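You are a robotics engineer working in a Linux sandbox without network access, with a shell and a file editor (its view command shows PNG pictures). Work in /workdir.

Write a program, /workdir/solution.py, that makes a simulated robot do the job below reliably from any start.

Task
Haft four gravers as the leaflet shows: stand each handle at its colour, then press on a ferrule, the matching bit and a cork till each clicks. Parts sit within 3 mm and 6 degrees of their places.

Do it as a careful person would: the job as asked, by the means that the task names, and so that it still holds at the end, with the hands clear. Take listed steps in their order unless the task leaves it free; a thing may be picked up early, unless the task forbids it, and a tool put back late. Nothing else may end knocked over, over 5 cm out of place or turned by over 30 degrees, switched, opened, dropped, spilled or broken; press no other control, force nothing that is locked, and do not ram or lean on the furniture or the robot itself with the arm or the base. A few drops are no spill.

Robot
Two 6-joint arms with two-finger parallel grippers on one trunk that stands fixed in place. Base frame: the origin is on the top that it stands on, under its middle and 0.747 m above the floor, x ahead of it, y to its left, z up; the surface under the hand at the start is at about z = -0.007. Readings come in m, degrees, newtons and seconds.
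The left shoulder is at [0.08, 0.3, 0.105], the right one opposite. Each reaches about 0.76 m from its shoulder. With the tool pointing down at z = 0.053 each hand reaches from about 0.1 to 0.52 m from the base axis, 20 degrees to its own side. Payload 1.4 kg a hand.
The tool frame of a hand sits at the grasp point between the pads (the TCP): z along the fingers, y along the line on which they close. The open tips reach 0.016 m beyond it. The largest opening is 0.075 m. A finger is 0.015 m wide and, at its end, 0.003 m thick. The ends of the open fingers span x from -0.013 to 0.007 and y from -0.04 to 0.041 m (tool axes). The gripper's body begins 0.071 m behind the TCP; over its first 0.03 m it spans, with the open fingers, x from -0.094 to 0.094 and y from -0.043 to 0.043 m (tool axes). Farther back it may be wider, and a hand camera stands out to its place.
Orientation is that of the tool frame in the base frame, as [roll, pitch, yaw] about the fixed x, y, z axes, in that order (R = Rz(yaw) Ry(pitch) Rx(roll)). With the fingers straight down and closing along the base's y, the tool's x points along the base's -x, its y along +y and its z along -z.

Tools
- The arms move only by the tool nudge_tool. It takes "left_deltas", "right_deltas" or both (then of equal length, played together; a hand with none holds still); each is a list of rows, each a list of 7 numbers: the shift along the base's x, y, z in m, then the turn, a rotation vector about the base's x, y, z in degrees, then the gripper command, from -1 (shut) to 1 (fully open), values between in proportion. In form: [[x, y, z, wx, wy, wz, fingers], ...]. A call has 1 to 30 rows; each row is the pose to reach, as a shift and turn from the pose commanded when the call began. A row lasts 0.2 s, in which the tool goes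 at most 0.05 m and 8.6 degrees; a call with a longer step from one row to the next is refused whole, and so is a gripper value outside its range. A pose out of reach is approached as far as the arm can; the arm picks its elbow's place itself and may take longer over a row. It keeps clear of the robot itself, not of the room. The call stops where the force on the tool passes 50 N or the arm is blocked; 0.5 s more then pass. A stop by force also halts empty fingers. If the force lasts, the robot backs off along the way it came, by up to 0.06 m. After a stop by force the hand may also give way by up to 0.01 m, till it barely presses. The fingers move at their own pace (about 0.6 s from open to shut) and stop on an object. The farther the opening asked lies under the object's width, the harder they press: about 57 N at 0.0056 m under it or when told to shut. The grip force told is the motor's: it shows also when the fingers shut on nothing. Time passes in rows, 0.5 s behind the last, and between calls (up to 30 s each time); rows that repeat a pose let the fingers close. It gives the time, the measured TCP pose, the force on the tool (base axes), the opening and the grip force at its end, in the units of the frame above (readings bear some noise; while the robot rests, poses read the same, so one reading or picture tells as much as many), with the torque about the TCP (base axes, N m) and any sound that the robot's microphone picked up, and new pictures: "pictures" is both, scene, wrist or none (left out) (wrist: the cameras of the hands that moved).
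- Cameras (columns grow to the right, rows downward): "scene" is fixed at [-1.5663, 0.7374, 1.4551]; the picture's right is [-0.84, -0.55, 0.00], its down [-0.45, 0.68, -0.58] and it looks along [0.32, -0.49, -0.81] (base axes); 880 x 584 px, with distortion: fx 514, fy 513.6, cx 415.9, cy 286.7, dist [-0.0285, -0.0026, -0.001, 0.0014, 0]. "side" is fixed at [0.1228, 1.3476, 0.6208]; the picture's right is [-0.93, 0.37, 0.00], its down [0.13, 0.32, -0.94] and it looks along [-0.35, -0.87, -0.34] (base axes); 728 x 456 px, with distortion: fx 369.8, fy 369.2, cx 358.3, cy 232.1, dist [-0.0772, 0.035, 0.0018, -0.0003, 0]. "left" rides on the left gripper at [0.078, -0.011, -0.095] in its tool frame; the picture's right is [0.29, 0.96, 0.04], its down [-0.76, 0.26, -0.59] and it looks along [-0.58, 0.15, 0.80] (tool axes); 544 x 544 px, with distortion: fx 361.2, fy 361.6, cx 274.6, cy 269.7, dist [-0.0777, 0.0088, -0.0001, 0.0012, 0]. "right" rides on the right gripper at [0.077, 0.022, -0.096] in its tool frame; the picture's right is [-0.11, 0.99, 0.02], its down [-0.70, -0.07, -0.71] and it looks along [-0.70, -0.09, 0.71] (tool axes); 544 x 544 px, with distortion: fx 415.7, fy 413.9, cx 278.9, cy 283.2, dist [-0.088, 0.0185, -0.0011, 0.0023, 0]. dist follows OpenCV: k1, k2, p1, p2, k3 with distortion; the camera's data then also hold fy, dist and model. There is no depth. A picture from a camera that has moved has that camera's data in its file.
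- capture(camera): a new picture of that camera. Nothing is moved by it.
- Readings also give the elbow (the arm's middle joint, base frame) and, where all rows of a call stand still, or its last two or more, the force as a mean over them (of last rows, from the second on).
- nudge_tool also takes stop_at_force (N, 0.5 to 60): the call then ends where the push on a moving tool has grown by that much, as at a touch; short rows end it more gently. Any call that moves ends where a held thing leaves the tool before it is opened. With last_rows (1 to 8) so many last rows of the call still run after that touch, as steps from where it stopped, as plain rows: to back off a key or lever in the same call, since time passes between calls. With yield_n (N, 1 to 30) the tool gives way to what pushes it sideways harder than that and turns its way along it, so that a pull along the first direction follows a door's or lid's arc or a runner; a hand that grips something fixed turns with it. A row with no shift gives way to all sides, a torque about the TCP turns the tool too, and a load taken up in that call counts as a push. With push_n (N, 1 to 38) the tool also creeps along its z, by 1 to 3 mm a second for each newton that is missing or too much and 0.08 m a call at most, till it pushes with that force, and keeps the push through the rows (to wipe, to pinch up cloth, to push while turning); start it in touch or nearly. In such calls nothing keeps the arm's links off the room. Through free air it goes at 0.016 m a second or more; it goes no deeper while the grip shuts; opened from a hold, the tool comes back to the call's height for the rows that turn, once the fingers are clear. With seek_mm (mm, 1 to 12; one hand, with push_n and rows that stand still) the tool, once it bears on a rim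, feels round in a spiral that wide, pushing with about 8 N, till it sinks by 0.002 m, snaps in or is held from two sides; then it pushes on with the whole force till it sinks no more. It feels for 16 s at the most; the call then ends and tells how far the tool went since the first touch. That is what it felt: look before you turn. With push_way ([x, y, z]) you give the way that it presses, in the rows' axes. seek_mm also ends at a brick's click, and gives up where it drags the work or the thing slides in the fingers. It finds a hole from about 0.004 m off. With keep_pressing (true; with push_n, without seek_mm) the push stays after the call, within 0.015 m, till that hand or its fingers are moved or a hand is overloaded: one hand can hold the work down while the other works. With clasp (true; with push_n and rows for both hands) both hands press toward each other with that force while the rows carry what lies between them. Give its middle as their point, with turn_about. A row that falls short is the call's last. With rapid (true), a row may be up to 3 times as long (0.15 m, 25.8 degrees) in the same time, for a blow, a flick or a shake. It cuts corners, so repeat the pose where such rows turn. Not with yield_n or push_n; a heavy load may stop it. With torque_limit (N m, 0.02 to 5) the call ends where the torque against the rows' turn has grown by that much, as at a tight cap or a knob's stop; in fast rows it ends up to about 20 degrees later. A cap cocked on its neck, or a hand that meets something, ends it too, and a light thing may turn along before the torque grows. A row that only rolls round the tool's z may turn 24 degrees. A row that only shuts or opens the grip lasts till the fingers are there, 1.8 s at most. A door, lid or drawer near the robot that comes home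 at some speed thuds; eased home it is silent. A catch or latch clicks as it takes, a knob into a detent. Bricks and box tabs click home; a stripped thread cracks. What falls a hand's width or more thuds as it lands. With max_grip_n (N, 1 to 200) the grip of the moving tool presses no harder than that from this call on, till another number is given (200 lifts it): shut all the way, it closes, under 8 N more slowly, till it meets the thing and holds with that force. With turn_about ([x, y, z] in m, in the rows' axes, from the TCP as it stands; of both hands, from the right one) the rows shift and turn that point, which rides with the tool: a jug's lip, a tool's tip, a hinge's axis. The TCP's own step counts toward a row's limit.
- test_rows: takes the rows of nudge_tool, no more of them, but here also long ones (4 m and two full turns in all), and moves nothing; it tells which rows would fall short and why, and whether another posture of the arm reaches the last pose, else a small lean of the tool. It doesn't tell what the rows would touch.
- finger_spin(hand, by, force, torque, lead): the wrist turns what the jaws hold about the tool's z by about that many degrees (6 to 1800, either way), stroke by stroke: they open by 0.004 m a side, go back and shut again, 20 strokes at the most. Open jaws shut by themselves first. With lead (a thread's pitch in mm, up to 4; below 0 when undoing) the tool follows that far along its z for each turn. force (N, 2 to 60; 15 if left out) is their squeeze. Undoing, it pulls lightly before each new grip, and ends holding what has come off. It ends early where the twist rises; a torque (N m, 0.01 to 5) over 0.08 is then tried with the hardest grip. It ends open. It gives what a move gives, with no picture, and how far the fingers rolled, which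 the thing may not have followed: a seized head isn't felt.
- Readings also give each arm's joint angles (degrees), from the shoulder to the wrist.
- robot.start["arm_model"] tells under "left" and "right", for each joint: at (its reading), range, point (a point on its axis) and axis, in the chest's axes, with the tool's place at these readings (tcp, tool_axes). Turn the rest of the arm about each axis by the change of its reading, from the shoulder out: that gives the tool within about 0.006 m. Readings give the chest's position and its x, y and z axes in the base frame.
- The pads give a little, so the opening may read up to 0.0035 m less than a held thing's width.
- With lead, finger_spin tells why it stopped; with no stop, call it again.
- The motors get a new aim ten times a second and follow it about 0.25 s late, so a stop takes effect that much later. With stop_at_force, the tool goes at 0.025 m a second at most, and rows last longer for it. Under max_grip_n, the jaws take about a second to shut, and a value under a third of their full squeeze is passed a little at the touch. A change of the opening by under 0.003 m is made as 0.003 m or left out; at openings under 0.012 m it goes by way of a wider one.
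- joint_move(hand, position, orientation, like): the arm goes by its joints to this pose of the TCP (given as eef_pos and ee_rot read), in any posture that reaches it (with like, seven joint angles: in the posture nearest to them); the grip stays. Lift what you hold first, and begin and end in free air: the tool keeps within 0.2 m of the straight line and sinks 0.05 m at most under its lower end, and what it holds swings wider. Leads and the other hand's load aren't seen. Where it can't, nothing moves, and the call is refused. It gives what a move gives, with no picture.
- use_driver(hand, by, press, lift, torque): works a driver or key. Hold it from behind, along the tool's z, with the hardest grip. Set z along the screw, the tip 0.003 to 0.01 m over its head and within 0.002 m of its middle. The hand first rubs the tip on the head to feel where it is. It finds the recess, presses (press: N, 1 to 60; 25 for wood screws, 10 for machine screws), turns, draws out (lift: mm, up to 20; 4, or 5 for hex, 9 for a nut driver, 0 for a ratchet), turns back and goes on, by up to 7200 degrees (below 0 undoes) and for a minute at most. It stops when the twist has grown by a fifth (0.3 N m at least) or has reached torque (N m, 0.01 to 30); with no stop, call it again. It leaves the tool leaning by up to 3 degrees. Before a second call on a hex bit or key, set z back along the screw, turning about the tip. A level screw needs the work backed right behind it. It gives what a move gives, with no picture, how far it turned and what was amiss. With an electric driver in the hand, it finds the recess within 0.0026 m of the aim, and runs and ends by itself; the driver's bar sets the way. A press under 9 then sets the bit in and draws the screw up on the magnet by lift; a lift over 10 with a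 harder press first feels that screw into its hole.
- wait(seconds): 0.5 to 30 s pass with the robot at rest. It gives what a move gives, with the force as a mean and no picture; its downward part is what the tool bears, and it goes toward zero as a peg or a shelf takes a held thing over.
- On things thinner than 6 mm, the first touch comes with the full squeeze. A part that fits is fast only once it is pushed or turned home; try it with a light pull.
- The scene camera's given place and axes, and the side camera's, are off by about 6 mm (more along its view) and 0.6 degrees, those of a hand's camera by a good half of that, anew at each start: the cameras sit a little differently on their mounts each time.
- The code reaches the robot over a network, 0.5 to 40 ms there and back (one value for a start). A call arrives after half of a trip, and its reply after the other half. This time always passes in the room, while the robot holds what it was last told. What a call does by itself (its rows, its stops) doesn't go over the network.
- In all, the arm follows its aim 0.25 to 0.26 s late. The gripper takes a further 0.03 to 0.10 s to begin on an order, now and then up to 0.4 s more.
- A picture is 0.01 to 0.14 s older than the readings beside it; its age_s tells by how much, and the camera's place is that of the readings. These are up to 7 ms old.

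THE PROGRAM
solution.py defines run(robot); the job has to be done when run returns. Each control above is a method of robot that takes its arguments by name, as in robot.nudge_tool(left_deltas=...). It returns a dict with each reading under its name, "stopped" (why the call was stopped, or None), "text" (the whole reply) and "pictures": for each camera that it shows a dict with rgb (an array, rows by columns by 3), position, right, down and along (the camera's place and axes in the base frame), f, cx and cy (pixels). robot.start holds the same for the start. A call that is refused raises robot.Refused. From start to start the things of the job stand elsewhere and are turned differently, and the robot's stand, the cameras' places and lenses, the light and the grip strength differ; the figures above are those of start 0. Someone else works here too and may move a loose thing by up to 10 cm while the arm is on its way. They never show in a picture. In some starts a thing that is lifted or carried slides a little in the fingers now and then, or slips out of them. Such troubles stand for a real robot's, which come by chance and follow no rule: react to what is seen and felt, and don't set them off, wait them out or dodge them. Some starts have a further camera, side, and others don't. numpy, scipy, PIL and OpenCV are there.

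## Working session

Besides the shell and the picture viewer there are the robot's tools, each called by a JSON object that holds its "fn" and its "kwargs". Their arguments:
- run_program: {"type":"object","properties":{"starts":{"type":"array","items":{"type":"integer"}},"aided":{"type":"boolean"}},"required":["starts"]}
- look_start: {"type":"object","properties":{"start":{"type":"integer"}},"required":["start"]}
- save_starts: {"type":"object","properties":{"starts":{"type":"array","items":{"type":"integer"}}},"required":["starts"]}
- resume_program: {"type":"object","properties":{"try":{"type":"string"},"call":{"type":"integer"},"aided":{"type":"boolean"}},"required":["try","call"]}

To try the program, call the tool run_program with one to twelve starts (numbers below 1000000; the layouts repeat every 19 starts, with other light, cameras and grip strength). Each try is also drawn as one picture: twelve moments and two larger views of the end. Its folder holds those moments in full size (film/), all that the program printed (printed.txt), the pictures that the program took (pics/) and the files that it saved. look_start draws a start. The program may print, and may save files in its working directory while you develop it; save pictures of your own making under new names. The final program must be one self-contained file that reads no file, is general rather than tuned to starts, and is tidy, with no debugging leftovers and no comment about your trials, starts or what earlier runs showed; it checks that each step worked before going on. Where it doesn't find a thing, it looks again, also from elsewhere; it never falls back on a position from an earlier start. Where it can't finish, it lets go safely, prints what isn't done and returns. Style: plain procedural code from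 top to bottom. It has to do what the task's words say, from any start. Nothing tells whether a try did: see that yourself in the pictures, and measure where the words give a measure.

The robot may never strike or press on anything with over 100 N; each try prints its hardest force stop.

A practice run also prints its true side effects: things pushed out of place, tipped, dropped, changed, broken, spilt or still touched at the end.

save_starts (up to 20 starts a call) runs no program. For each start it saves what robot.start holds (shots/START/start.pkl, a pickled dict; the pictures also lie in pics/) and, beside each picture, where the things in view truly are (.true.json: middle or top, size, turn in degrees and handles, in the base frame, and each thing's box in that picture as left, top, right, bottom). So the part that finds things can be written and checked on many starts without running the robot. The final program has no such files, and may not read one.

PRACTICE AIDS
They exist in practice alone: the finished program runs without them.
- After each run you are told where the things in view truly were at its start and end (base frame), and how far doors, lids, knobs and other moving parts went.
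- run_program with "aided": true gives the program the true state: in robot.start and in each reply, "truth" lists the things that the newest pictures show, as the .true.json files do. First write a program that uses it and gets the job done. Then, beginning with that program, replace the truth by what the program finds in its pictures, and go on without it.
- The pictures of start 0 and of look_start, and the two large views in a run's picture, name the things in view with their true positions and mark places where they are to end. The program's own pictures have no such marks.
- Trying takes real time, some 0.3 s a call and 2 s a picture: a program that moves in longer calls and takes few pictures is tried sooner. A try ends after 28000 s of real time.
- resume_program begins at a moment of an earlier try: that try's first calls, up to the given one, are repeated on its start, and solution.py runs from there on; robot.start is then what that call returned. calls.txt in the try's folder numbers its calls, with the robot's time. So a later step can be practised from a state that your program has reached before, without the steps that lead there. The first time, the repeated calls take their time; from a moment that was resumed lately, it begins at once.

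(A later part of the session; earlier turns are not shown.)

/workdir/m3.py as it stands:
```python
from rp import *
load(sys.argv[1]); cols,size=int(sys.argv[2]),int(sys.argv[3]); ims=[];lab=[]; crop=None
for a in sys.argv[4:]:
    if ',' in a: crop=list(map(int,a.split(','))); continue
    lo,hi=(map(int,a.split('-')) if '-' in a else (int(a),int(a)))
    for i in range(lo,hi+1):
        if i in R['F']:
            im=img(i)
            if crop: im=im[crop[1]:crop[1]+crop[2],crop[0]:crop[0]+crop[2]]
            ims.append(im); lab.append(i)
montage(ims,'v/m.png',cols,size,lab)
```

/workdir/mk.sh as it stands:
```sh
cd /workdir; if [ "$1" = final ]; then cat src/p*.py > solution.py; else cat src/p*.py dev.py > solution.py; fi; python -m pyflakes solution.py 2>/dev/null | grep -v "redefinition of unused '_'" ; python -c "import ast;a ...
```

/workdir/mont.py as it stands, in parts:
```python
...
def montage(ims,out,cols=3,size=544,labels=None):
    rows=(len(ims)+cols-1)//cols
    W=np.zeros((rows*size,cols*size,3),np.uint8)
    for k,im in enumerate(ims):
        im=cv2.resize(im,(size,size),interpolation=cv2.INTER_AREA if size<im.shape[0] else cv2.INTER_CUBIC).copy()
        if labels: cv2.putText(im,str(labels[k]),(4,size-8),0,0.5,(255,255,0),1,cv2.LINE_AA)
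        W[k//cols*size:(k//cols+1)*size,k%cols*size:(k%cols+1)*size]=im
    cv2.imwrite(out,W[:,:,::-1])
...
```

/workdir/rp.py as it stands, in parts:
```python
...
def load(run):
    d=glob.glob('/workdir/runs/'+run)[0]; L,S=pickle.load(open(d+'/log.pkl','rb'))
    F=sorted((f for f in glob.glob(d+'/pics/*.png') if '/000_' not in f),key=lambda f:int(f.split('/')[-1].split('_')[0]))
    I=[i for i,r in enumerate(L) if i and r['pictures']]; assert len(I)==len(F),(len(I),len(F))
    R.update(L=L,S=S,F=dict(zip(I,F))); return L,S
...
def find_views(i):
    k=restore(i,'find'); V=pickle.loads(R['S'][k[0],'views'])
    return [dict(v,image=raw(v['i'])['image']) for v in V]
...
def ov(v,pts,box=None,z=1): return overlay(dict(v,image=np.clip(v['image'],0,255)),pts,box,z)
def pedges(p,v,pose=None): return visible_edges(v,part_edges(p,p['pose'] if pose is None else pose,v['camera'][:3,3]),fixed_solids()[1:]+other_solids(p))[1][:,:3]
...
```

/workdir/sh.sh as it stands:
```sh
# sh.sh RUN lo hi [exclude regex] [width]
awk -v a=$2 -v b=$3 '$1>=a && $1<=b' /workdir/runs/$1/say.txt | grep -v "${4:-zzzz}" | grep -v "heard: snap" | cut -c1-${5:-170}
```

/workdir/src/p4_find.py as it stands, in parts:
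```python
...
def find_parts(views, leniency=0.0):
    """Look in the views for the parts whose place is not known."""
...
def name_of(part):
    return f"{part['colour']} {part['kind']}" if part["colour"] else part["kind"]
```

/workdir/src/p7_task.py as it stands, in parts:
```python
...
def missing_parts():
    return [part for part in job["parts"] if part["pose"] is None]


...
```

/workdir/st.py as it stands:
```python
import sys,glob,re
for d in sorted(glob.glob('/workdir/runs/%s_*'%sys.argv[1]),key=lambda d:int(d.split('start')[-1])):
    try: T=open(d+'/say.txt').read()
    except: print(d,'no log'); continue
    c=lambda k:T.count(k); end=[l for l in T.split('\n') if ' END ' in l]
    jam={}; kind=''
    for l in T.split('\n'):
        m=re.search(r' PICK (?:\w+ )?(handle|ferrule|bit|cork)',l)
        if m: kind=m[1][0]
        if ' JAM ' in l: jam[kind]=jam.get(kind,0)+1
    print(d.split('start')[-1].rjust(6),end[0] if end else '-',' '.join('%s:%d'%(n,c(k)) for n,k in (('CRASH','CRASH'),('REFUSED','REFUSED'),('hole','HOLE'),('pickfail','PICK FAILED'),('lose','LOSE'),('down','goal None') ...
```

```bash
cd /workdir && cat > t6.py <<'E'
from rp import *
# t6.py run index name : show candidates for a missing part
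load(sys.argv[1]); V=find_views(int(sys.argv[2])); names=sys.argv[3:]
old=lib.examine; ims=[];lab=[]
def ex(p,spot,ways,W):
    f=old(p,spot,ways,W)
    if name_of(p) in names:
        print('   ex',name_of(p),len(ways),(spot[:2]*1000).round(),'%.2f'%f['share'],f['found'], ((f['pose'][:3,3]*1000).round(),f['pose'][:3,2]) if f['found'] else '')
        if f['share']>.3 and len(ways)==3:
            for v in W[:3]:
                e=pedges(p,v,f['pose'])
                if len(e): ims.append(ov(v,e,'auto')); lab.append('%.2f'%f['share'])
    return f
lib.examine=ex; find_parts(V); print([name_of(p) for p in missing_parts()])
if ims: montage(ims[:18],'v/m.png',6,200,lab[:18])
E
python t6.py 011_start11 30 ferrule "blue handle"; python m3.py 011_start11 4 300 1-30
```

```text
   ex blue handle 1 [ 307. -173.] 0.23 253 (array([ 314., -171.,   48.]), array([0.01, 0.  , 1.  ]))
   ex blue handle 1 [150. 225.] 0.00 0 
   ex blue handle 1 [207.  22.] 0.11 110 (array([216.,  26.,  45.]), array([0.01, 0.  , 1.  ]))
   ex ferrule 1 [182. 125.] 0.00 0 
   ex ferrule 1 [157. -43.] 0.00 0 
   ex ferrule 1 [160.  65.] 0.00 0 
   ex ferrule 1 [152. -55.] 0.00 0 
   ex ferrule 1 [165.  52.] 0.00 0 
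   ex ferrule 1 [170. 130.] 0.00 0 
   ex blue handle 3 [152. 225.] 0.00 0 
   ex blue handle 3 [207.  22.] 0.12 147 (array([214.,  27.,  50.]), array([-0.11,  0.99,  0.03]))
   ex ferrule 3 [182. 125.] 0.00 0 
   ex ferrule 3 [157. -43.] 0.00 0 
   ex ferrule 3 [160.  65.] 0.00 0 
   ex ferrule 3 [152. -55.] 0.00 0 
   ex ferrule 3 [165.  52.] 0.00 0 
   ex ferrule 3 [170. 130.] 0.00 0 
['blue handle', 'ferrule', 'ferrule', 'ferrule', 'ferrule']
```

View /workdir/v/m.png

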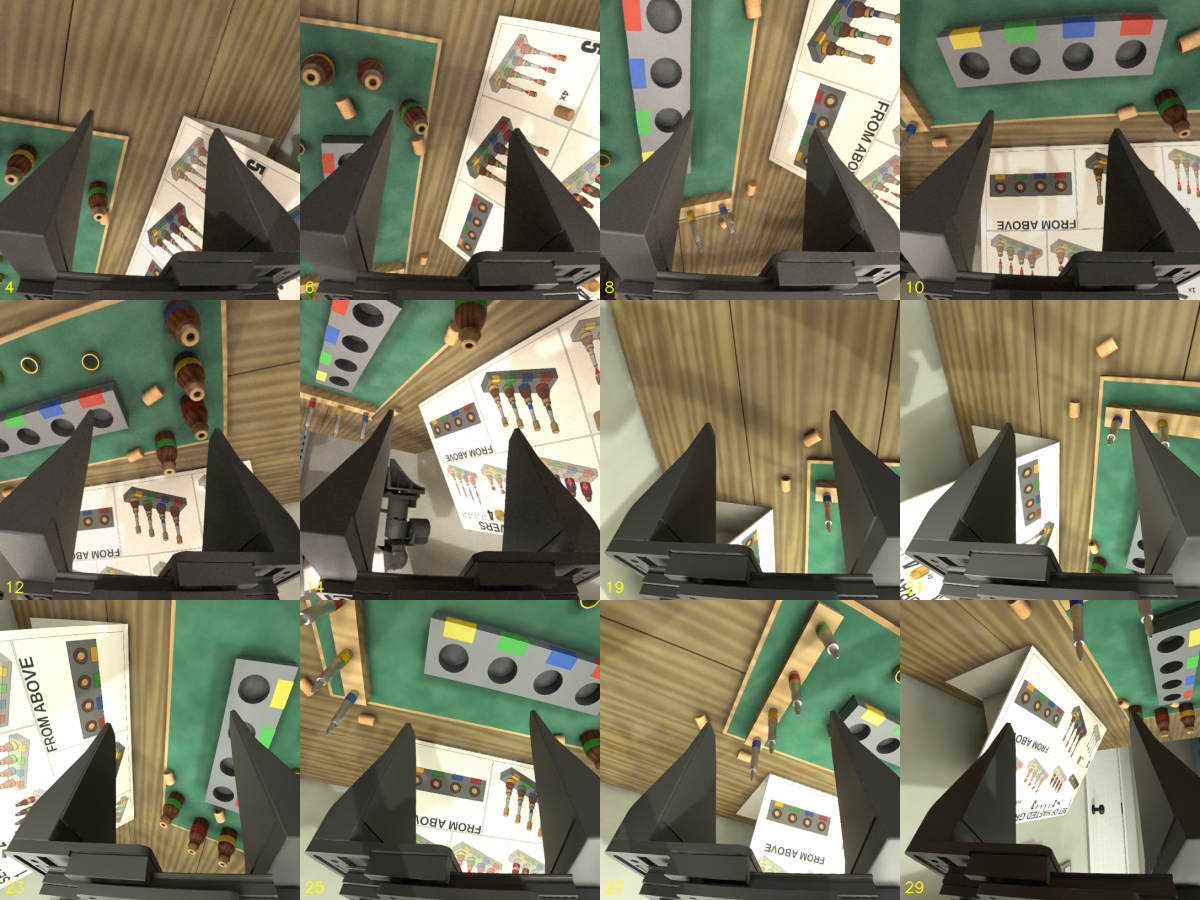

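```bash
cd /workdir && sh mk.sh; python t6.py 011_start12 30 "red bit" | grep -v " 0.[0-2]. "; python t6.py 011_start29 30 cork | grep -v " 0.[0-3]. "; python t6.py 011_start16 30 cork | grep -v " 0.[0-3]. "; sh sh.sh 011_start17 440 600 "look\|fit sight\|hold" 140
```

```text
1928 solution.py
['red bit']
   ex cork 1 [ 277. -273.] 0.43 110 (array([ 282., -269.,   20.]), array([-0.01, -0.  ,  1.  ]))
   ex cork 1 [ 415. -240.] 0.53 130 (array([ 410., -241.,   13.]), array([-0.01, -0.  ,  1.  ]))
   ex cork 3 [322.  90.] 0.83 307 (array([318.,  92.,  19.]), array([ 1. , -0.1,  0. ]))
   ex cork 3 [ 290. -263.] 0.87 227 (array([ 285., -266.,   19.]), array([0.57, 0.82, 0.03]))
   ex cork 3 [ 402. -243.] 0.79 175 (array([ 405., -242.,   19.]), array([ 0.99,  0.14, -0.06]))
   ex cork 3 [302.  37.] 0.43 150 (array([297.,  38.,  39.]), array([0.03, 1.  , 0.02]))
['cork']
   ex cork 1 [ 457. -168.] 0.40 117 (array([ 462., -164.,    6.]), array([0.01, 0.  , 1.  ]))
   ex cork 3 [387. 175.] 0.84 276 (array([388., 176.,  14.]), array([ 0.92, -0.39,  0.02]))
   ex cork 3 [ 467. -160.] 0.85 260 (array([ 465., -162.,    3.]), array([ 0.38,  0.92, -0.01]))
   ex cork 3 [442. 170.] 0.81 278 (array([443., 167.,  14.]), array([-0.49,  0.87, -0.  ]))
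   ex cork 3 [ 455. -165.] 0.84 256 (array([ 465., -162.,    3.]), array([ 0.38,  0.92, -0.01]))
   ex cork 3 [ 437. -213.] 0.47 94 (array([ 431., -209.,   12.]), array([-0.01,  0.99,  0.12]))
   ex cork 3 [442. 260.] 0.51 91 (array([440., 253.,  14.]), array([ 0.03,  1.  , -0.02]))
['cork']
448  HOME tilt [ 0.  -0.3] trim:(-0.2 1.2 5.3|-0) low:(0.4 -0.0 -3.7|1) 1:(-0.4 -0.1 -10.7|0) 1:(-0.4 -0.7 -15.8|3) 2:(-0.1 -1.0 -16.8|4) 3:
451 PICK cork [-11 145   8] left cost 9.0 phi 84 z(0,17) y-0.0 [16.2 13.9] t 744.6 plan 10s
453    fit measure_loose cork 58 74 [ 0.5  0.3  0.  -0.2  0.1 -0. ]
459  picked 0.0152 [-1.9  0.1  1.6 -0.8 -3.7  0.1]
459  goal 1 cost 5.6 phi 80 z(-1,80) y-0.0
471  JAM tilt [-0.1 -0.3] trim:(-0.4 1.2 5.4|-1) low:(0.9 -0.3 1.0|2) 1:(2.1 -3.1 1.0|3) 0:(1.7 -0.3 -0.1|0)
481  JAM tilt [-0.1  0.2] trim:(-0.4 1.0 5.2|-0) low:(1.2 -1.6 1.3|2) 1:(2.4 -2.2 1.3|3) 0:(1.7 0.6 0.5|0)
487  JAM tilt [-0.2 -0.1] trim:(-0.4 0.7 4.7|1) low:(1.2 -0.8 1.4|2) 1:(2.4 -3.2 1.4|4) 0:(1.7 0.1 1.5|1)
500  JAM tilt [-0.   0.1] trim:(-0.7 1.7 4.6|-1) low:(0.9 -0.2 1.2|1) 1:(2.4 -2.9 1.6|3) 0:(2.0 0.3 1.5|-1)
511  JAM tilt [-0.1  0.1] trim:(-0.4 1.0 4.3|-0) low:(0.6 -0.6 1.5|2) 1:(1.5 -2.1 1.3|2) 0:(1.0 0.9 -0.4|-1)
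525  JAM tilt [0.  0.2] trim:(-0.0 1.1 6.6|-0) low:(1.2 -0.6 1.4|2) 1:(2.2 -2.2 1.2|4) 0:(1.6 -0.1 0.1|-0)
526  goal 3 cost 5.6 phi 80 z(-1,80) y-0.0
538  JAM tilt [-0.  -0.4] trim:(-0.0 0.6 3.4|0) low:(0.7 -1.0 1.0|1) 1:(1.4 -2.4 0.8|2) 0:(1.7 -1.7 2.0|0)
551  JAM tilt [0.1 0. ] trim:(-0.5 1.2 5.9|1) low:(0.0 1.1 1.0|2) 1:(0.6 -0.4 0.9|3) 0:(0.7 -0.8 1.5|-0)
569  HOME tilt [ 0.3 -0.5] trim:(-0.4 1.1 7.4|-0) low:(0.4 -0.6 -1.9|1) 1:(0.3 -0.3 -10.4|-0) 1:(0.3 -0.1 -14.6|2) 2:(0.5 -0.4 -15.3|4) 3:(0
572 PICK cork [ 131 -148   -4] right cost 13.0 phi -108 z(101,17) y0.0 [16.2 14.4] t 911.8 plan 9s
575    fit measure_loose cork 59 69 [-0.7  0.2  0.  -0.   0.   1.7]
584  picked 0.0144 [-0.4 -0.  -0.3 -0.6  0.1 -0.2]
584  goal None cost 9.1 phi -108 z(137,18) y-0.0
590 LOSE cork [ -72 -124    8]
591 SEARCH ['cork'] True
595 CRASH Traceback (most recent call last):
595 END 969.4 [4, 3, 4, 4] cpu 97
```

{"fn": "run_program", "kwargs": {"starts": [29,11,12,32,14,15,16,17,18]}}

```text
start 29: the program ran to its end; ended at 1250 s after 629 calls; force stops 0; side effects: none; picture: runs/012_start29/film.png
truly, at the start (base frame, m): red banded handle middle [0.327, 0.147, 0.042], turned -92.0 degrees; blue banded handle middle [0.221, 0.151, 0.042], turned -92.0 degrees; green banded handle middle [0.372, 0.114, 0.042], turned 64.0 degrees; yellow banded handle middle [0.274, 0.149, 0.042], turned -92.0 degrees; red banded bit middle [0.26, -0.235, 0.057], turned -92.0 degrees; blue banded bit middle [0.313, -0.237, 0.057], turned 24.0 degrees; cork guard middle [0.309, 0.09, 0.017], turned 100.0 degrees; green banded bit middle [0.207, -0.233, 0.057], turned -92.0 degrees; cork guard middle [0.42, -0.146, 0.008], turned -16.0 degrees; yellow banded bit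 middle [0.365, -0.239, 0.057], turned -46.0 degrees; cork guard middle [0.395, -0.245, 0.017], turned 95.0 degrees; graver parts board middle [0.293, -0.044, 0.013], turned -92.0 degrees; iron hafting holder middle [0.293, -0.044, 0.021], turned -92.0 degrees; graver leaflet middle [0.574, -0.04, 0.13], turned -89.0 degrees; label feeder middle [0.323, 0.325, -0.224], turned -92.0 degrees; red bell box middle [0.438, 0.371, -0.224], turned -92.0 degrees
truly, at the end (base frame, m): red banded handle middle [0.327, 0.016, 0.05], turned -137.0 degrees; blue banded handle middle [0.318, -0.036, 0.05], turned -121.0 degrees; green banded handle middle [0.307, -0.088, 0.05], turned -12.0 degrees; yellow banded handle middle [0.299, -0.139, 0.05], turned -153.0 degrees; brass ferrule middle [0.327, 0.016, 0.077], turned 133.0 degrees; red banded bit middle [0.327, 0.016, 0.112], turned -62.0 degrees; cork guard middle [0.307, -0.088, 0.153], turned 180.0 degrees; brass ferrule middle [0.318, -0.036, 0.077], turned -77.0 degrees; blue banded bit middle [0.317, -0.036, 0.112], turned 54.0 degrees; cork guard middle [0.327, 0.016, 0.153], turned 53.0 degrees; brass ferrule middle [0.307, -0.088, 0.077], turned -77.0 degrees; green banded bit middle [0.307, -0.088, 0.112], turned -47.0 degrees; cork guard middle [0.298, -0.14, 0.153], turned -74.0 degrees; brass ferrule middle [0.299, -0.139, 0.077], turned -93.0 degrees; yellow banded bit middle [0.299, -0.139, 0.112], turned -16.0 degrees; cork guard middle [0.317, -0.036, 0.153], turned -159.0 degrees
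All four gravers are hafted.

start 11: the program ran to its end; ended at 1520 s after 939 calls; force stops 0; side effects: none; picture: runs/012_start11/film.png
truly, at the start (base frame, m): red banded handle middle [0.272, 0.222, 0.045], turned -94.0 degrees; blue banded handle middle [0.165, 0.229, 0.045], turned -94.0 degrees; green banded handle middle [0.324, 0.173, 0.045], turned 174.0 degrees; yellow banded handle middle [0.219, 0.226, 0.045], turned -94.0 degrees; brass ferrule middle [0.178, 0.127, 0.017], turned -167.0 degrees; red banded bit middle [0.194, -0.163, 0.061], turned -127.0 degrees; cork guard middle [0.242, 0.178, 0.019], turned -71.0 degrees; brass ferrule middle [0.157, 0.061, 0.017], turned -94.0 degrees; blue banded bit middle [0.301, -0.17, 0.061], turned -94.0 degrees; cork guard middle [0.337, 0.121, 0.019], turned -76.0 degrees; brass ferrule middle [0.153, 0.008, 0.017], turned -94.0 degrees; green banded bit middle [0.14, -0.16, 0.061], turned -94.0 degrees; cork guard middle [0.32, -0.255, 0.008], turned -150.0 degrees; brass ferrule middle [0.15, -0.046, 0.017], turned -94.0 degrees; yellow banded bit middle [0.247, -0.166, 0.061], turned -94.0 degrees; cork guard middle [0.367, -0.172, 0.008], turned -96.0 degrees
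truly, at the end (base frame, m): red banded handle middle [0.243, 0.11, 0.053], turned -124.0 degrees; blue banded handle middle [0.24, 0.056, 0.053], turned 10.0 degrees; green banded handle middle [0.236, 0.002, 0.053], turned 173.0 degrees; yellow banded handle middle [0.232, -0.051, 0.053], turned -166.0 degrees; brass ferrule middle [0.243, 0.11, 0.081], turned -166.0 degrees; red banded bit middle [0.243, 0.11, 0.116], turned -125.0 degrees; cork guard middle [0.243, 0.11, 0.157], turned 74.0 degrees; brass ferrule middle [0.232, -0.051, 0.081], turned -108.0 degrees; blue banded bit middle [0.24, 0.056, 0.116], turned -95.0 degrees; cork guard middle [0.24, 0.056, 0.157], turned 59.0 degrees; brass ferrule middle [0.24, 0.056, 0.081], turned -16.0 degrees; green banded bit middle [0.236, 0.002, 0.116], turned -64.0 degrees; cork guard middle [0.232, -0.051, 0.157], turned -74.0 degrees; brass ferrule middle [0.236, 0.002, 0.081], turned -124.0 degrees; yellow banded bit middle [0.232, -0.051, 0.116], turned -48.0 degrees; cork guard middle [0.236, 0.002, 0.157], turned -149.0 degrees
All four gravers are hafted.

start 12: the program ran to its end; ended at 1161 s after 654 calls; force stops 0; side effects: none; picture: runs/012_start12/film.png
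truly, at the start (base frame, m): red banded handle middle [0.366, 0.126, 0.04], turned -92.0 degrees; blue banded handle middle [0.19, 0.185, 0.028], turned -67.0 degrees; green banded handle middle [0.43, 0.041, 0.04], turned 127.0 degrees; yellow banded handle middle [0.312, 0.128, 0.04], turned -92.0 degrees; brass ferrule middle [0.256, 0.015, 0.011], turned -92.0 degrees; red banded bit middle [0.298, -0.263, 0.055], turned 113.0 degrees; cork guard middle [0.337, 0.074, 0.014], turned -67.0 degrees; blue banded bit middle [0.352, -0.265, 0.055], turned -40.0 degrees; cork guard middle [0.416, -0.045, 0.017], turned -92.0 degrees; green banded bit middle [0.405, -0.267, 0.055], turned -26.0 degrees; cork guard middle [0.484, -0.14, 0.002], turned -160.0 degrees; cork guard middle [0.47, -0.101, 0.002], turned -174.0 degrees; graver parts board middle [0.332, -0.069, 0.01], turned -92.0 degrees; iron hafting holder middle [0.332, -0.069, 0.018], turned -92.0 degrees; graver leaflet middle [0.624, -0.098, 0.126], turned -93.0 degrees; label feeder middle [0.361, 0.301, -0.227], turned -92.0 degrees
truly, at the end (base frame, m): red banded handle middle [0.34, 0.012, 0.047], turned -108.0 degrees; blue banded handle middle [0.337, -0.042, 0.047], turned -101.0 degrees; green banded handle middle [0.337, -0.096, 0.047], turned 97.0 degrees; yellow banded handle middle [0.334, -0.149, 0.047], turned -107.0 degrees; brass ferrule middle [0.34, 0.012, 0.076], turned -62.0 degrees; red banded bit middle [0.34, 0.012, 0.111], turned 127.0 degrees; cork guard middle [0.34, 0.012, 0.152], turned 59.0 degrees; brass ferrule middle [0.337, -0.042, 0.076], turned -66.0 degrees; blue banded bit middle [0.338, -0.042, 0.111], turned 33.0 degrees; cork guard middle [0.334,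 -0.149, 0.152], turned -123.0 degrees; brass ferrule middle [0.337, -0.096, 0.076], turned -47.0 degrees; green banded bit middle [0.336, -0.095, 0.111], turned 5.0 degrees; cork guard middle [0.338, -0.042, 0.152], turned 149.0 degrees; yellow banded bit middle [0.334, -0.149, 0.111], turned 166.0 degrees; cork guard middle [0.336, -0.094, 0.152], turned 166.0 degrees; graver parts board middle [0.332, -0.069, 0.01], turned -92.0 degrees
All four gravers are hafted.

start 32: the program ran to its end; ended at 3206 s after 1426 calls; force stops 0; side effects: none; picture: runs/012_start32/film.png
truly, at the start (base frame, m): red banded handle middle [0.337, 0.072, 0.043], turned -97.0 degrees; blue banded handle middle [0.284, 0.047, 0.043], turned -53.0 degrees; green banded handle middle [0.388, 0.066, 0.043], turned -97.0 degrees; yellow banded handle middle [0.232, 0.063, 0.043], turned 111.0 degrees; red banded bit middle [0.187, -0.284, 0.058], turned 99.0 degrees; blue banded bit middle [0.34, -0.303, 0.058], turned -97.0 degrees; cork guard middle [0.364, 0.035, 0.018], turned 164.0 degrees; green banded bit middle [0.289, -0.297, 0.058], turned 77.0 degrees; cork guard middle [0.39, -0.237, 0.012], turned -30.0 degrees; yellow banded bit middle [0.238, -0.29, 0.058], turned 52.0 degrees; cork guard middle [0.429, -0.222, 0.008], turned -155.0 degrees; graver leaflet middle [0.56, -0.144, 0.132], turned -97.0 degrees; graver parts board middle [0.288, -0.109, 0.015], turned -97.0 degrees; iron hafting holder middle [0.288, -0.109, 0.023], turned -97.0 degrees; label feeder middle [0.351, 0.256, -0.221], turned -97.0 degrees; red bell box middle [0.471, 0.291, -0.221], turned -97.0 degrees
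truly, at the end (base frame, m): red banded handle middle [0.303, -0.033, 0.051], turned -127.0 degrees; blue banded handle middle [0.296, -0.084, 0.051], turned -67.0 degrees; green banded handle middle [0.29, -0.135, 0.051], turned -131.0 degrees; yellow banded handle middle [0.283, -0.185, 0.051], turned 94.0 degrees; brass ferrule middle [0.296, -0.084, 0.078], turned -29.0 degrees; red banded bit middle [0.303, -0.033, 0.112], turned 176.0 degrees; cork guard middle [0.324, 0.031, 0.018], turned 156.0 degrees; brass ferrule middle [0.303, -0.033, 0.078], turned -70.0 degrees; blue banded bit middle [0.296, -0.084, 0.112], turned 33.0 degrees; cork guard middle [0.364, 0.035, 0.018], turned 164.0 degrees; green banded bit middle [0.264, -0.268, 0.016], turned -128.0 degrees; cork guard middle [0.233, 0.017, 0.022], turned 136.0 degrees; yellow banded bit middle [0.283, -0.185, 0.112], turned 98.0 degrees; cork guard middle [0.266, 0.065, 0.018], turned 1.0 degrees; graver parts board middle [0.288, -0.109, 0.015], turned -97.0 degrees; iron hafting holder middle [0.288, -0.109, 0.023], turned -97.0 degrees
Not fitted: green bit, cork, cork, cork, cork

start 14: the program ran to its end; ended at 920 s after 539 calls; force stops 0; side effects: none; picture: runs/012_start14/film.png
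truly, at the start (base frame, m): red banded handle middle [0.342, 0.121, 0.043], turned -88.0 degrees; blue banded handle middle [0.178, 0.112, 0.031], turned -88.0 degrees; green banded handle middle [0.393, 0.067, 0.043], turned -27.0 degrees; yellow banded handle middle [0.289, 0.119, 0.043], turned -88.0 degrees; red banded bit middle [0.247, -0.289, 0.055], turned 44.0 degrees; cork guard middle [0.402, 0.01, 0.021], turned -88.0 degrees; blue banded bit middle [0.305, -0.267, 0.058], turned -77.0 degrees; cork guard middle [0.325, 0.059, 0.017], turned 83.0 degrees; green banded bit middle [0.411, -0.262, 0.058], turned -142.0 degrees; cork guard middle [0.471, -0.213, 0.006], turned -119.0 degrees; yellow banded bit middle [0.358, -0.264, 0.058], turned -149.0 degrees; cork guard middle [0.436, -0.338, 0.006], turned 132.0 degrees; graver parts board middle [0.324, -0.073, 0.014], turned -88.0 degrees; iron hafting holder middle [0.324, -0.073, 0.022], turned -88.0 degrees; graver leaflet middle [0.599, -0.036, 0.13], turned -89.0 degrees; label feeder middle [0.324, 0.297, -0.223], turned -88.0 degrees
truly, at the end (base frame, m): red banded handle middle [0.325, 0.007, 0.051], turned -105.0 degrees; blue banded handle middle [0.327, -0.047, 0.051], turned -87.0 degrees; green banded handle middle [0.329, -0.1, 0.051], turned -58.0 degrees; yellow banded handle middle [0.331, -0.152, 0.051], turned -117.0 degrees; red banded bit middle [0.325, 0.007, 0.114], turned 103.0 degrees; cork guard middle [0.332, -0.152, 0.155], turned -118.0 degrees; brass ferrule middle [0.325, 0.007, 0.078], turned -59.0 degrees; blue banded bit middle [0.327, -0.047, 0.114], turned -32.0 degrees; cork guard middle [0.329, -0.099, 0.154], turned -72.0 degrees; green banded bit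 middle [0.329, -0.1, 0.113], turned -96.0 degrees; cork guard middle [0.325, 0.006, 0.155], turned -140.0 degrees; brass ferrule middle [0.331, -0.152, 0.078], turned -73.0 degrees; yellow banded bit middle [0.331, -0.152, 0.114], turned -120.0 degrees; cork guard middle [0.327, -0.047, 0.154], turned -177.0 degrees; graver parts board middle [0.324, -0.073, 0.014], turned -88.0 degrees; iron hafting holder middle [0.324, -0.073, 0.022], turned -88.0 degrees
truly, parts that move: brown carton right bottom flap turns from 90 (shut) to 0 (open) degrees: -0 at the start, -0 to -0 on the way, -0 at the end
All four gravers are hafted.

start 15: the program ran to its end; ended at 1174 s after 625 calls; force stops 0; side effects: none; picture: runs/012_start15/film.png
truly, at the start (base frame, m): red banded handle middle [0.393, 0.136, 0.041], turned 1.0 degrees; blue banded handle middle [0.141, 0.205, 0.029], turned 90.0 degrees; green banded handle middle [0.328, 0.142, 0.041], turned -123.0 degrees; yellow banded handle middle [0.254, 0.16, 0.041], turned -86.0 degrees; red banded bit middle [0.356, -0.185, 0.056], turned -1.0 degrees; cork guard middle [0.248, 0.114, 0.016], turned -124.0 degrees; blue banded bit middle [0.304, -0.19, 0.056], turned -111.0 degrees; cork guard middle [0.392, 0.033, 0.019], turned -85.0 degrees; green banded bit middle [0.253, -0.194, 0.056], turned 69.0 degrees; cork guard middle [0.409, -0.264, 0.004], turned -25.0 degrees; yellow banded bit middle [0.408, -0.181, 0.056], turned 146.0 degrees; graver leaflet middle [0.609, -0.071, 0.129], turned -82.0 degrees; graver parts board middle [0.315, 0.0, 0.012], turned -85.0 degrees; iron hafting holder middle [0.315, 0.0, 0.02], turned -85.0 degrees; address label middle [0.274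, 0.368, -0.187], turned -85.0 degrees; label feeder middle [0.3, 0.37, -0.224], turned -85.0 degrees
truly, at the end (base frame, m): red banded handle middle [0.312, 0.078, 0.048], turned -29.0 degrees; blue banded handle middle [0.317, 0.027, 0.048], turned 121.0 degrees; green banded handle middle [0.322, -0.025, 0.048], turned -138.0 degrees; yellow banded handle middle [0.325, -0.077, 0.048], turned -177.0 degrees; red banded bit middle [0.312, 0.078, 0.109], turned -46.0 degrees; cork guard middle [0.317, 0.027, 0.149], turned 174.0 degrees; brass ferrule middle [0.317, 0.027, 0.075], turned -69.0 degrees; blue banded bit middle [0.317, 0.027, 0.109], turned -109.0 degrees; cork guard middle [0.312, 0.078, 0.149], turned -68.0 degrees; brass ferrule middle [0.322, -0.025, 0.075], turned -69.0 degrees; green banded bit middle [0.322, -0.025, 0.109], turned 54.0 degrees; cork guard middle [0.322, -0.025, 0.149], turned 90.0 degrees; brass ferrule middle [0.325, -0.077, 0.075], turned -103.0 degrees; yellow banded bit middle [0.326, -0.077, 0.11], turned 161.0 degrees; cork guard middle [0.326, -0.077, 0.149], turned 142.0 degrees; address label middle [0.274, 0.368, -0.187], turned -85.0 degrees
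truly, parts that move: brown carton back bottom flap turns from 90 (shut) to 0 (open) degrees: 0 at the start, 0 to 0 on the way, 0 at the end
All four gravers are hafted.

start 16: the program ran to its end; ended at 1125 s after 578 calls; force stops 0; side effects: none; picture: runs/012_start16/film.png
truly, at the start (base frame, m): red banded handle middle [0.37, 0.211, 0.037], turned -93.0 degrees; blue banded handle middle [0.318, 0.157, 0.037], turned -49.0 degrees; green banded handle middle [0.423, 0.209, 0.037], turned -93.0 degrees; yellow banded handle middle [0.273, 0.162, 0.037], turned 122.0 degrees; red banded bit middle [0.299, -0.173, 0.053], turned -93.0 degrees; cork guard middle [0.388, 0.169, 0.011], turned -26.0 degrees; blue banded bit middle [0.353, -0.176, 0.053], turned 65.0 degrees; cork guard middle [0.443, 0.159, 0.011], turned -69.0 degrees; green banded bit middle [0.406, -0.178, 0.053], turned 99.0 degrees; cork guard middle [0.463, -0.03, 0.003], turned -2.0 degrees; yellow banded bit middle [0.246, -0.171, 0.053], turned 43.0 degrees; cork guard middle [0.458, -0.17, 0.0], turned -112.0 degrees; iron hafting holder middle [0.335, 0.019, 0.016], turned -93.0 degrees; graver parts board middle [0.335, 0.019, 0.008], turned -93.0 degrees; graver leaflet middle [0.601, -0.014, 0.124], turned -90.0 degrees; label feeder middle [0.367, 0.388, -0.229], turned -93.0 degrees
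truly, at the end (base frame, m): red banded handle middle [0.344, 0.098, 0.045], turned -110.0 degrees; blue banded handle middle [0.341, 0.045, 0.045], turned -78.0 degrees; green banded handle middle [0.339, -0.008, 0.045], turned -92.0 degrees; yellow banded handle middle [0.336, -0.062, 0.045], turned 140.0 degrees; cork guard middle [0.344, 0.098, 0.148], turned 73.0 degrees; cork guard middle [0.341, 0.045, 0.148], turned 174.0 degrees; green banded bit middle [0.339, -0.008, 0.108], turned 158.0 degrees; cork guard middle [0.336, -0.061, 0.148], turned -64.0 degrees; brass ferrule middle [0.336, -0.062, 0.073], turned -137.0 degrees; yellow banded bit middle [0.336, -0.062, 0.108], turned 43.0 degrees; cork guard middle [0.339, -0.008, 0.148], turned -131.0 degrees; iron hafting holder middle [0.335, 0.018, 0.016], turned -93.0 degrees; graver parts board middle [0.335, 0.019, 0.008], turned -93.0 degrees; label feeder middle [0.367, 0.388, -0.229], turned -93.0 degrees
All four gravers are hafted.

start 17: the program ran to its end; ended at 1027 s after 647 calls; force stops 0; side effects: none; picture: runs/012_start17/film.png
truly, at the start (base frame, m): red banded handle middle [0.331, 0.159, 0.036], turned 126.0 degrees; blue banded handle middle [0.208, 0.126, 0.036], turned -21.0 degrees; green banded handle middle [0.358, 0.212, 0.036], turned -80.0 degrees; yellow banded handle middle [0.254, 0.194, 0.036], turned -80.0 degrees; red banded bit middle [0.427, -0.165, 0.051], turned 69.0 degrees; cork guard middle [0.278, 0.15, 0.01], turned 149.0 degrees; blue banded bit middle [0.271, -0.193, 0.051], turned 120.0 degrees; cork guard middle [0.35, 0.281, -0.001], turned 149.0 degrees; green banded bit middle [0.364, -0.196, 0.048], turned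 -4.0 degrees; cork guard middle [0.454, -0.002, -0.001], turned -78.0 degrees; yellow banded bit middle [0.323, -0.184, 0.051], turned 153.0 degrees; cork guard middle [0.469, -0.112, -0.001], turned 12.0 degrees; graver leaflet middle [0.616, -0.075, 0.123], turned -80.0 degrees; iron hafting holder middle [0.315, 0.01, 0.015], turned -80.0 degrees; graver parts board middle [0.315, 0.01, 0.007], turned -80.0 degrees; label feeder middle [0.264, 0.377, -0.23], turned -80.0 degrees
truly, at the end (base frame, m): red banded handle middle [0.305, 0.089, 0.043], turned 113.0 degrees; blue banded handle middle [0.315, 0.036, 0.043], turned -52.0 degrees; green banded handle middle [0.325, -0.015, 0.043], turned -110.0 degrees; yellow banded handle middle [0.334, -0.067, 0.043], turned -96.0 degrees; red banded bit middle [0.305, 0.089, 0.106], turned 38.0 degrees; cork guard middle [0.334, -0.068, 0.146], turned -180.0 degrees; blue banded bit middle [0.315, 0.036, 0.106], turned -150.0 degrees; cork guard middle [0.305, 0.089, 0.146], turned -74.0 degrees; green banded bit middle [0.325, -0.015, 0.106], turned -50.0 degrees; cork guard middle [0.325, -0.015, 0.146], turned -166.0 degrees; yellow banded bit middle [0.334, -0.067, 0.106], turned 123.0 degrees; cork guard middle [0.315, 0.036, 0.146], turned -45.0 degrees; label feeder middle [0.264, 0.377, -0.23], turned -80.0 degrees; iron hafting holder middle [0.315, 0.01, 0.015], turned -80.0 degrees; graver parts board middle [0.315, 0.01, 0.007], turned -80.0 degrees; red bell box middle [0.367, 0.446, -0.23], turned -80.0 degrees
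All four gravers are hafted.

start 18: the program ran to its end; ended at 1023 s after 573 calls; force stops 0; side effects: none; picture: runs/012_start18/film.png
truly, at the start (base frame, m): red banded handle middle [0.281, 0.217, 0.035], turned -76.0 degrees; blue banded handle middle [0.132, 0.147, 0.024], turned -110.0 degrees; green banded handle middle [0.22, 0.143, 0.035], turned 123.0 degrees; yellow banded handle middle [0.341, 0.193, 0.035], turned -23.0 degrees; red banded bit middle [0.27, -0.173, 0.05], turned -13.0 degrees; cork guard middle [0.311, 0.162, 0.01], turned 131.0 degrees; blue banded bit middle [0.321, -0.161, 0.05], turned 6.0 degrees; cork guard middle [0.372, 0.072, 0.014], turned -76.0 degrees; green banded bit middle [0.371, -0.149, 0.05], turned -96.0 degrees; cork guard middle [0.413, 0.062, -0.001], turned 27.0 degrees; yellow banded bit middle [0.421, -0.136, 0.05], turned -119.0 degrees; cork guard middle [0.416, -0.174, 0.01], turned 107.0 degrees; iron hafting holder middle [0.301, 0.028, 0.015], turned -76.0 degrees; graver parts board middle [0.301, 0.028, 0.007], turned -76.0 degrees; graver leaflet middle [0.572, 0.012, 0.124], turned -73.0 degrees; red tape gun middle [0.448, -0.333, -0.238], turned 15.0 degrees
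truly, at the end (base frame, m): red banded handle middle [0.287, 0.105, 0.043], turned -92.0 degrees; blue banded handle middle [0.3, 0.054, 0.043], turned -140.0 degrees; green banded handle middle [0.312, 0.004, 0.043], turned 93.0 degrees; yellow banded handle middle [0.324, -0.047, 0.043], turned -54.0 degrees; cork guard middle [0.324, -0.047, 0.144], turned 45.0 degrees; blue banded bit middle [0.3, 0.054, 0.104], turned 8.0 degrees; cork guard middle [0.287, 0.104, 0.144], turned -61.0 degrees; green banded bit middle [0.312, 0.003, 0.104], turned -67.0 degrees; cork guard middle [0.413, 0.062, -0.001], turned 27.0 degrees; yellow banded bit middle [0.324, -0.047, 0.104], turned -90.0 degrees; cork guard middle [0.313, 0.003, 0.144], turned 62.0 degrees; iron hafting holder middle [0.301, 0.028, 0.015], turned -76.0 degrees; label feeder middle [0.228, 0.391, -0.229], turned -76.0 degrees; graver parts board middle [0.301, 0.028, 0.007], turned -76.0 degrees; order board middle [0.295, 0.407, -0.273], turned -76.0 degrees
Not fitted: cork
```

```bash
cd /workdir; python st.py 012; grep "found cork\|calibrated" runs/012_start18/say.txt | head -5; sh sh.sh 012_start18 500 600 "look\|fit sight\|hold\| find" 140 | head -24
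```

```text
    11 939 END 1519.8 [4, 4, 4, 4] cpu 154 hole:2 pickfail:4 lose:2 down:2 hlost:2 jam {'h': 6, 'f': 30, 'c': 5}
    12 654 END 1160.7 [4, 4, 4, 4] cpu 114 hole:3 pickfail:5 lose:3 down:2 oor:1 reachf:1 jam {'b': 7}
    14 539 END 920.4 [4, 4, 4, 4] cpu 93 hole:1 lose:1 down:1 jam {'f': 5, 'b': 1}
    15 625 END 1173.8 [4, 4, 4, 4] cpu 150 hole:4 pickfail:1 lose:3 down:2 jam {'f': 2}
    16 578 END 1124.6 [4, 4, 4, 4] cpu 211 pickfail:2 lose:1 down:1 thud:1 slip:1 stop:1 jam {'f': 2}
    17 647 END 1027.2 [4, 4, 4, 4] cpu 100  jam {'f': 13, 'c': 1}
    18 573 END 1022.7 [4, 3, 4, 4] cpu 126 hole:6 lose:6 noplan:6 jam {'f': 1, 'b': 2, 'c': 1}
    29 629 END 1250.2 [4, 4, 4, 4] cpu 216 hole:4 lose:2 down:2 hlost:6 jam {'f': 2}
    32 1426 END 3205.8 [3, 3, 2, 3] cpu 836 pickfail:1 lose:36 down:33 thud:2 slip:3 stop:3 reachf:1 jam {'f': 24}
30 calibrated True [293.9  29.2   1.9] 470.7 111111111111 ['red', 'blue', 'green', 'yellow'] [0.1 0.3 0. ] [164 -84  -6]
30   found cork [80 26 11] [365.  75.  13.] [-0.  0.  1.] 3.0
30   found cork [  64 -224    8] [ 411. -172.   10.] [0.5 0.8 0. ] 2.0
30   found cork [ 42 128   8] [303. 164.  10.] [-0.3 -0.9 -0. ] 0.0
30   found cork [118   7  -4] [407.  65.  -2.] [ 0.4 -0.9  0. ] 0.6
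501 PICK cork [  64 -224    8] left cost 10.7 phi -60 z(-98,33) y-0.0 [15.9  8.8] t 792.8 plan 10s
504    fit measure_loose cork 33 47 [-1.4  2.7 -0.1 -0.4  0.3  1.7]
511  picked 0.0146 [ 0.7 -0.1  3.2 -0.1  2.7 -0.6]
511  goal 2 cost 4.5 phi -57 z(-120,57) y-0.0
526  HOME tilt [0.2 0.1] trim:(-0.9 0.3 5.3|-1) low:(0.5 -0.2 -2.7|-0) 1:(0.4 0.2 -12.9|1) 1:(1.6 -0.2 -16.3|2) 2:(1.2 -0.2 -17.0|3) 3:(1.5 
529 NO PLAN [('cork', array([118,   7,  -4]))]
529 LOSE cork [118   7  -4]
529 SEARCH ['cork'] True
534   found cork [117   7  -3] [406.  65.  -2.] [-0.4  0.9 -0. ] 0.2
536    fit measure_loose cork 60 68 [-0.   0.3 -0.  -0.2 -0.1  0.8]
538    fit measure_loose cork 57 78 [ 0.1 -0.4  0.  -0.1 -0.1 -0.2]
538 HOLE 0.2 -> 1.0 flipped
538 NO PLAN [('cork', array([117,   7,  -3]))]
538 LOSE cork [117   7  -3]
538 SEARCH ['cork'] True
543   found cork [117   7  -3] [406.  65.  -1.] [-0.4  0.9 -0. ] 0.1
546    fit measure_loose cork 48 54 [-0.4  0.5 -0.  -0.2 -0.1  0.9]
546 HOLE 0.1 -> 0.5 flipped
546 NO PLAN [('cork', array([117,   8,  -3]))]
546 LOSE cork [117   8  -3]
546 SEARCH ['cork'] True
551   found cork [117   7  -3] [405.  65.  -1.] [ 0.5 -0.9 -0.1] 0.4
553    fit measure_loose cork 46 75 [-0.3  0.2 -0.   0.  -0.   0.3]
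553 HOLE 0.4 -> 1.2 
```

```bash
cd /workdir && sh sh.sh 012_start32 380 1500 "look\|fit \|hold\| find\|SEARCH\|picked" 118 | awk '/JAM/{j++; if(j>1){next}} !/JAM/{if(j>1)print "   ...",j,"jams"; j=0} {print}' | head -90
```

```text
385  JAM tilt [0.1 0.1] trim:(0.6 -0.0 5.6|-1) low:(0.5 -0.3 -1.6|2) 1:(1.2 0.1 -2.1|6) 0:(1.0 0.0 -1.7|0)
   ... 5 jams
429  goal 3 cost 4.4 phi 10 z(0,10) y0.0
438  JAM tilt [-0.1 -0. ] trim:(0.1 0.1 7.3|-1) low:(-0.4 -0.5 -1.6|4) 1:(0.6 0.0 -1.5|6) 0:(0.6 0.0 -1.2|0)
   ... 6 jams
479  goal None cost 8.1 phi 9 z(75,9) y0.0
485 LOSE ferrule [ -69 -120    5]
491   found ferrule [ -69 -122    6] [ 202. -222.   18.] [-0. -0.  1.] 
491 PICK ferrule [-48 170   6] right cost 3.2 phi 12 z(59,12) y0.0 [17.9  7.2] t 771.5 plan 1s
499  goal 2 cost 1.5 phi 11 z(30,11) y-0.0
517  HOME tilt [-0.1  0. ] trim:(0.6 0.2 5.5|-1) low:(-0.1 -0.6 -4.3|-0) 1:(-0.7 -1.1 -9.9|1) 1:(-0.5 -0.9 -10.1|5) 2:
520 PICK ferrule [ -69 -122    6] right cost 3.3 phi 12 z(102,12) y0.0 [17.9  7.2] t 817.7 plan 1s
531  goal 3 cost 1.5 phi 12 z(-30,12) y0.0
540  JAM tilt [-0.1  0.2] trim:(0.3 0.6 5.9|0) low:(0.4 0.7 -0.3|3) 1:(0.8 0.9 -0.3|6) 0:(0.7 0.9 0.0|1)
559  HOME tilt [-0.3  0.1] trim:(0.7 -0.0 6.3|-0) low:(-0.2 -0.7 -2.9|-1) 1:(-1.1 -1.2 -7.9|1) 1:(-0.2 -0.7 -10.4|2) 2
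562 PICK yellow bit [ -26 -186   48] right cost 0.6 phi 12 z(-16,12) y0.0 [ 8.7 21.2] t 878.5 plan 4s
570  goal 3 cost 0.5 phi 10 z(29,10) y-0.0
588  HOME tilt [ 0.1 -0.1] trim:(-0.1 0.4 5.9|-0) low:(-0.7 0.1 -2.6|0) 1:(-0.9 -0.1 -6.3|4) 1:(-0.6 0.0 -8.6|4) 2:(-0
591 PICK green bit [  25 -186   48] right cost 0.7 phi 12 z(2,12) y0.0 [ 8.7 21.2] t 923.6 plan 2s
599  goal 2 cost 0.5 phi 10 z(29,10) y-0.0
600    !! ['heard: thud', 'stopped in row 7 (right hand): the held thing left the tool; the commanded pose is now the 
600 LOSE green bit [ 48 -83 167]
606   found green bit [  25 -167    7] [ 287. -280.   19.] [ 0.9 -0.3  0. ] 
606 PICK blue bit [  77 -186   47] right cost 0.7 phi 12 z(-0,12) y-0.0 [ 8.7 21.2] t 960.5 plan 1s
614  goal 1 cost 0.6 phi 11 z(45,11) y0.0
615    !! ['heard: thud', 'stopped in row 8 (right hand): the held thing left the tool; the commanded pose is now the 
615 LOSE blue bit [ 66 -40 178]
620   found blue bit [ 73 -82   6] [ 348. -204.   19.] [-0.9  0.5  0. ] 
620 PICK red bit [ -77 -186   48] right cost 1.1 phi 12 z(-30,11) y0.0 [11.  15.9] t 991.0 plan 1s
628  goal 0 cost 0.7 phi 9 z(45,9) y0.0
644  HOME tilt [0.2 0.3] trim:(0.1 -0.1 4.2|-1) low:(-0.0 -0.5 -3.7|-0) 1:(0.4 -0.2 -6.3|4) 1:(-0.0 -0.6 -7.6|4) 2:(-0
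647 PICK blue bit [ 73 -82   6] right cost 8.7 phi -72 z(-28,17) y-0.0 [ 8.4 12. ] t 1038.4 plan 5s
656  goal 1 cost 6.5 phi -74 z(-14,74) y0.0
675  HOME tilt [-0.4  0.2] trim:(-0.0 0.5 3.7|1) low:(0.1 -0.0 -4.1|1) 1:(1.0 1.4 -6.6|2) 1:(2.2 1.6 -6.7|3) 2:(2.0 2.
678 PICK cork [ 119 -114    1] right cost 6.5 phi -12 z(9,40) y0.0 [15.7 13.5] t 1102.6 plan 11s
687  goal None cost 5.7 phi -18 z(149,18) y0.0
694 LOSE cork [ -69 -120   12]
699   found cork [ -69 -120   11] [ 202. -220.   23.] [-0.  0.  1.] 2.3
699 PICK cork [ -69 -120   11] right cost 6.3 phi -12 z(118,11) y-0.0 [15.7 14. ] t 1166.4 plan 14s
707  goal None cost 5.8 phi -13 z(120,13) y-0.0
716 LOSE cork [ -70 -121   11]
721   found cork [ -70 -121   10] [ 200. -220.   23.] [ 0. -0.  1.] 1.8
721 PICK cork [ -70 -121   10] right cost 6.4 phi 24 z(0,23) y0.0 [15.7 14. ] t 1219.6 plan 15s
730  goal None cost 5.8 phi 25 z(75,25) y0.0
737 LOSE cork [-69 -49  11]
743   found cork [-70 -50  10] [ 211. -151.   23.] [-0.  0.  1.] 1.8
743 PICK cork [154 -94  -3] right cost 10.5 phi 120 z(23,30) y-0.0 [15.7 14. ] t 1288.9 plan 11s
751  goal None cost 9.4 phi 119 z(90,29) y-0.0
760 LOSE cork [-46 168   8]
765   found cork [-44 170   8] [270.  63.  20.] [0. 1. 0.] 0.0
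765 PICK cork [-70 -50  10] right cost 6.4 phi 24 z(29,25) y-0.0 [15.7 14. ] t 1351.1 plan 17s
774  goal None cost 5.9 phi 26 z(-0,26) y-0.0
781 LOSE cork [ -68 -121   11]
786   found cork [ -69 -122   11] [ 202. -222.   23.] [-0.  0.  1.] 2.2
786 PICK cork [ -69 -122   11] right cost 6.4 phi 12 z(-32,13) y0.0 [15.7 13.5] t 1416.3 plan 15s
796  goal None cost 5.9 phi 11 z(-31,11) y-0.0
802 LOSE cork [ -69 -121   11]
807   found cork [ -70 -121   10] [ 201. -221.   23.] [-0.  0.  1.] 2.4
807 PICK cork [ -70 -121   10] right cost 6.6 phi 0 z(-37,0) y0.0 [15.7 15.4] t 1472.0 plan 14s
817  goal None cost 5.9 phi -4 z(-107,4) y0.0
824 LOSE cork [-70  47  11]
829   found cork [-70  46  10] [226. -56.  22.] [0. 0. 1.] 2.2
829 PICK cork [-70  46  10] right cost 6.5 phi 48 z(60,48) y-0.0 [15.7 14.4] t 1540.3 plan 12s
839  goal None cost 5.9 phi 48 z(60,48) y-0.0
844 LOSE cork [-69  96  11]
850   found cork [-69  96  11] [235.  -6.  23.] [-0. -0.  1.] 1.9
850 PICK cork [-69  96  11] right cost 6.5 phi -0 z(60,1) y-0.0 [15.7 15.4] t 1602.0 plan 13s
859  goal None cost 6.0 phi -2 z(-154,2) y0.0
866 LOSE cork [-70 120  10]
871   found cork [-72 119  10] [235.  17.  23.] [ 0. -0.  1.] 1.1
871 PICK cork [-72 119  10] right cost 6.5 phi 0 z(128,0) y-0.0 [15.7 15.4] t 1659.4 plan 13s
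879  goal None cost 6.0 phi -3 z(-120,3) y-0.0
884 LOSE cork [-70 120  11]
890   found cork [-70 118  10] [236.  16.  23.] [ 0. -0.  1.] 1.8
890 PICK cork [-70 118  10] left cost 6.4 phi 48 z(-75,48) y-0.0 [15.7 14.4] t 1717.3 plan 16s
904  goal None cost 6.2 phi 50 z(-75,50) y-0.0
909 LOSE cork [ -69 -119   11]
916   found cork [ -69 -119   11] [ 202. -219.   23.] [0. 0. 1.] 0.9
916 PICK cork [ -69 -119   11] right cost 6.6 phi 0 z(-126,1) y-0.0 [15.7 15.4] t 1792.7 plan 15s
925  goal None cost 6.1 phi -4 z(-73,4) y-0.0
932 LOSE cork [ -70 -122   10]
939   found cork [ -69 -124   11] [ 201. -224.   23.] [-0. -0.  1.] 1.9
939 PICK cork [ -69 -124   11] right cost 6.6 phi 36 z(89,36) y-0.0 [15.7 14. ] t 1863.5 plan 14s
948  goal None cost 6.0 phi 34 z(60,34) y0.0
958 LOSE cork [-70  49  13]
963   found cork [-70  50  11] [227. -52.  23.] [-0. -0.  1.] 2.0
963 PICK cork [-70  50  11] left cost 6.5 phi 48 z(-74,48) y-0.0 [15.7 14.4] t 1925.0 plan 17s
972  goal None cost 6.3 phi 50 z(-75,50) y-0.0
979 LOSE cork [-69 120  11]
984   found cork [-69 121  11] [238.  19.  23.] [-0.  0.  1.] 1.7
```

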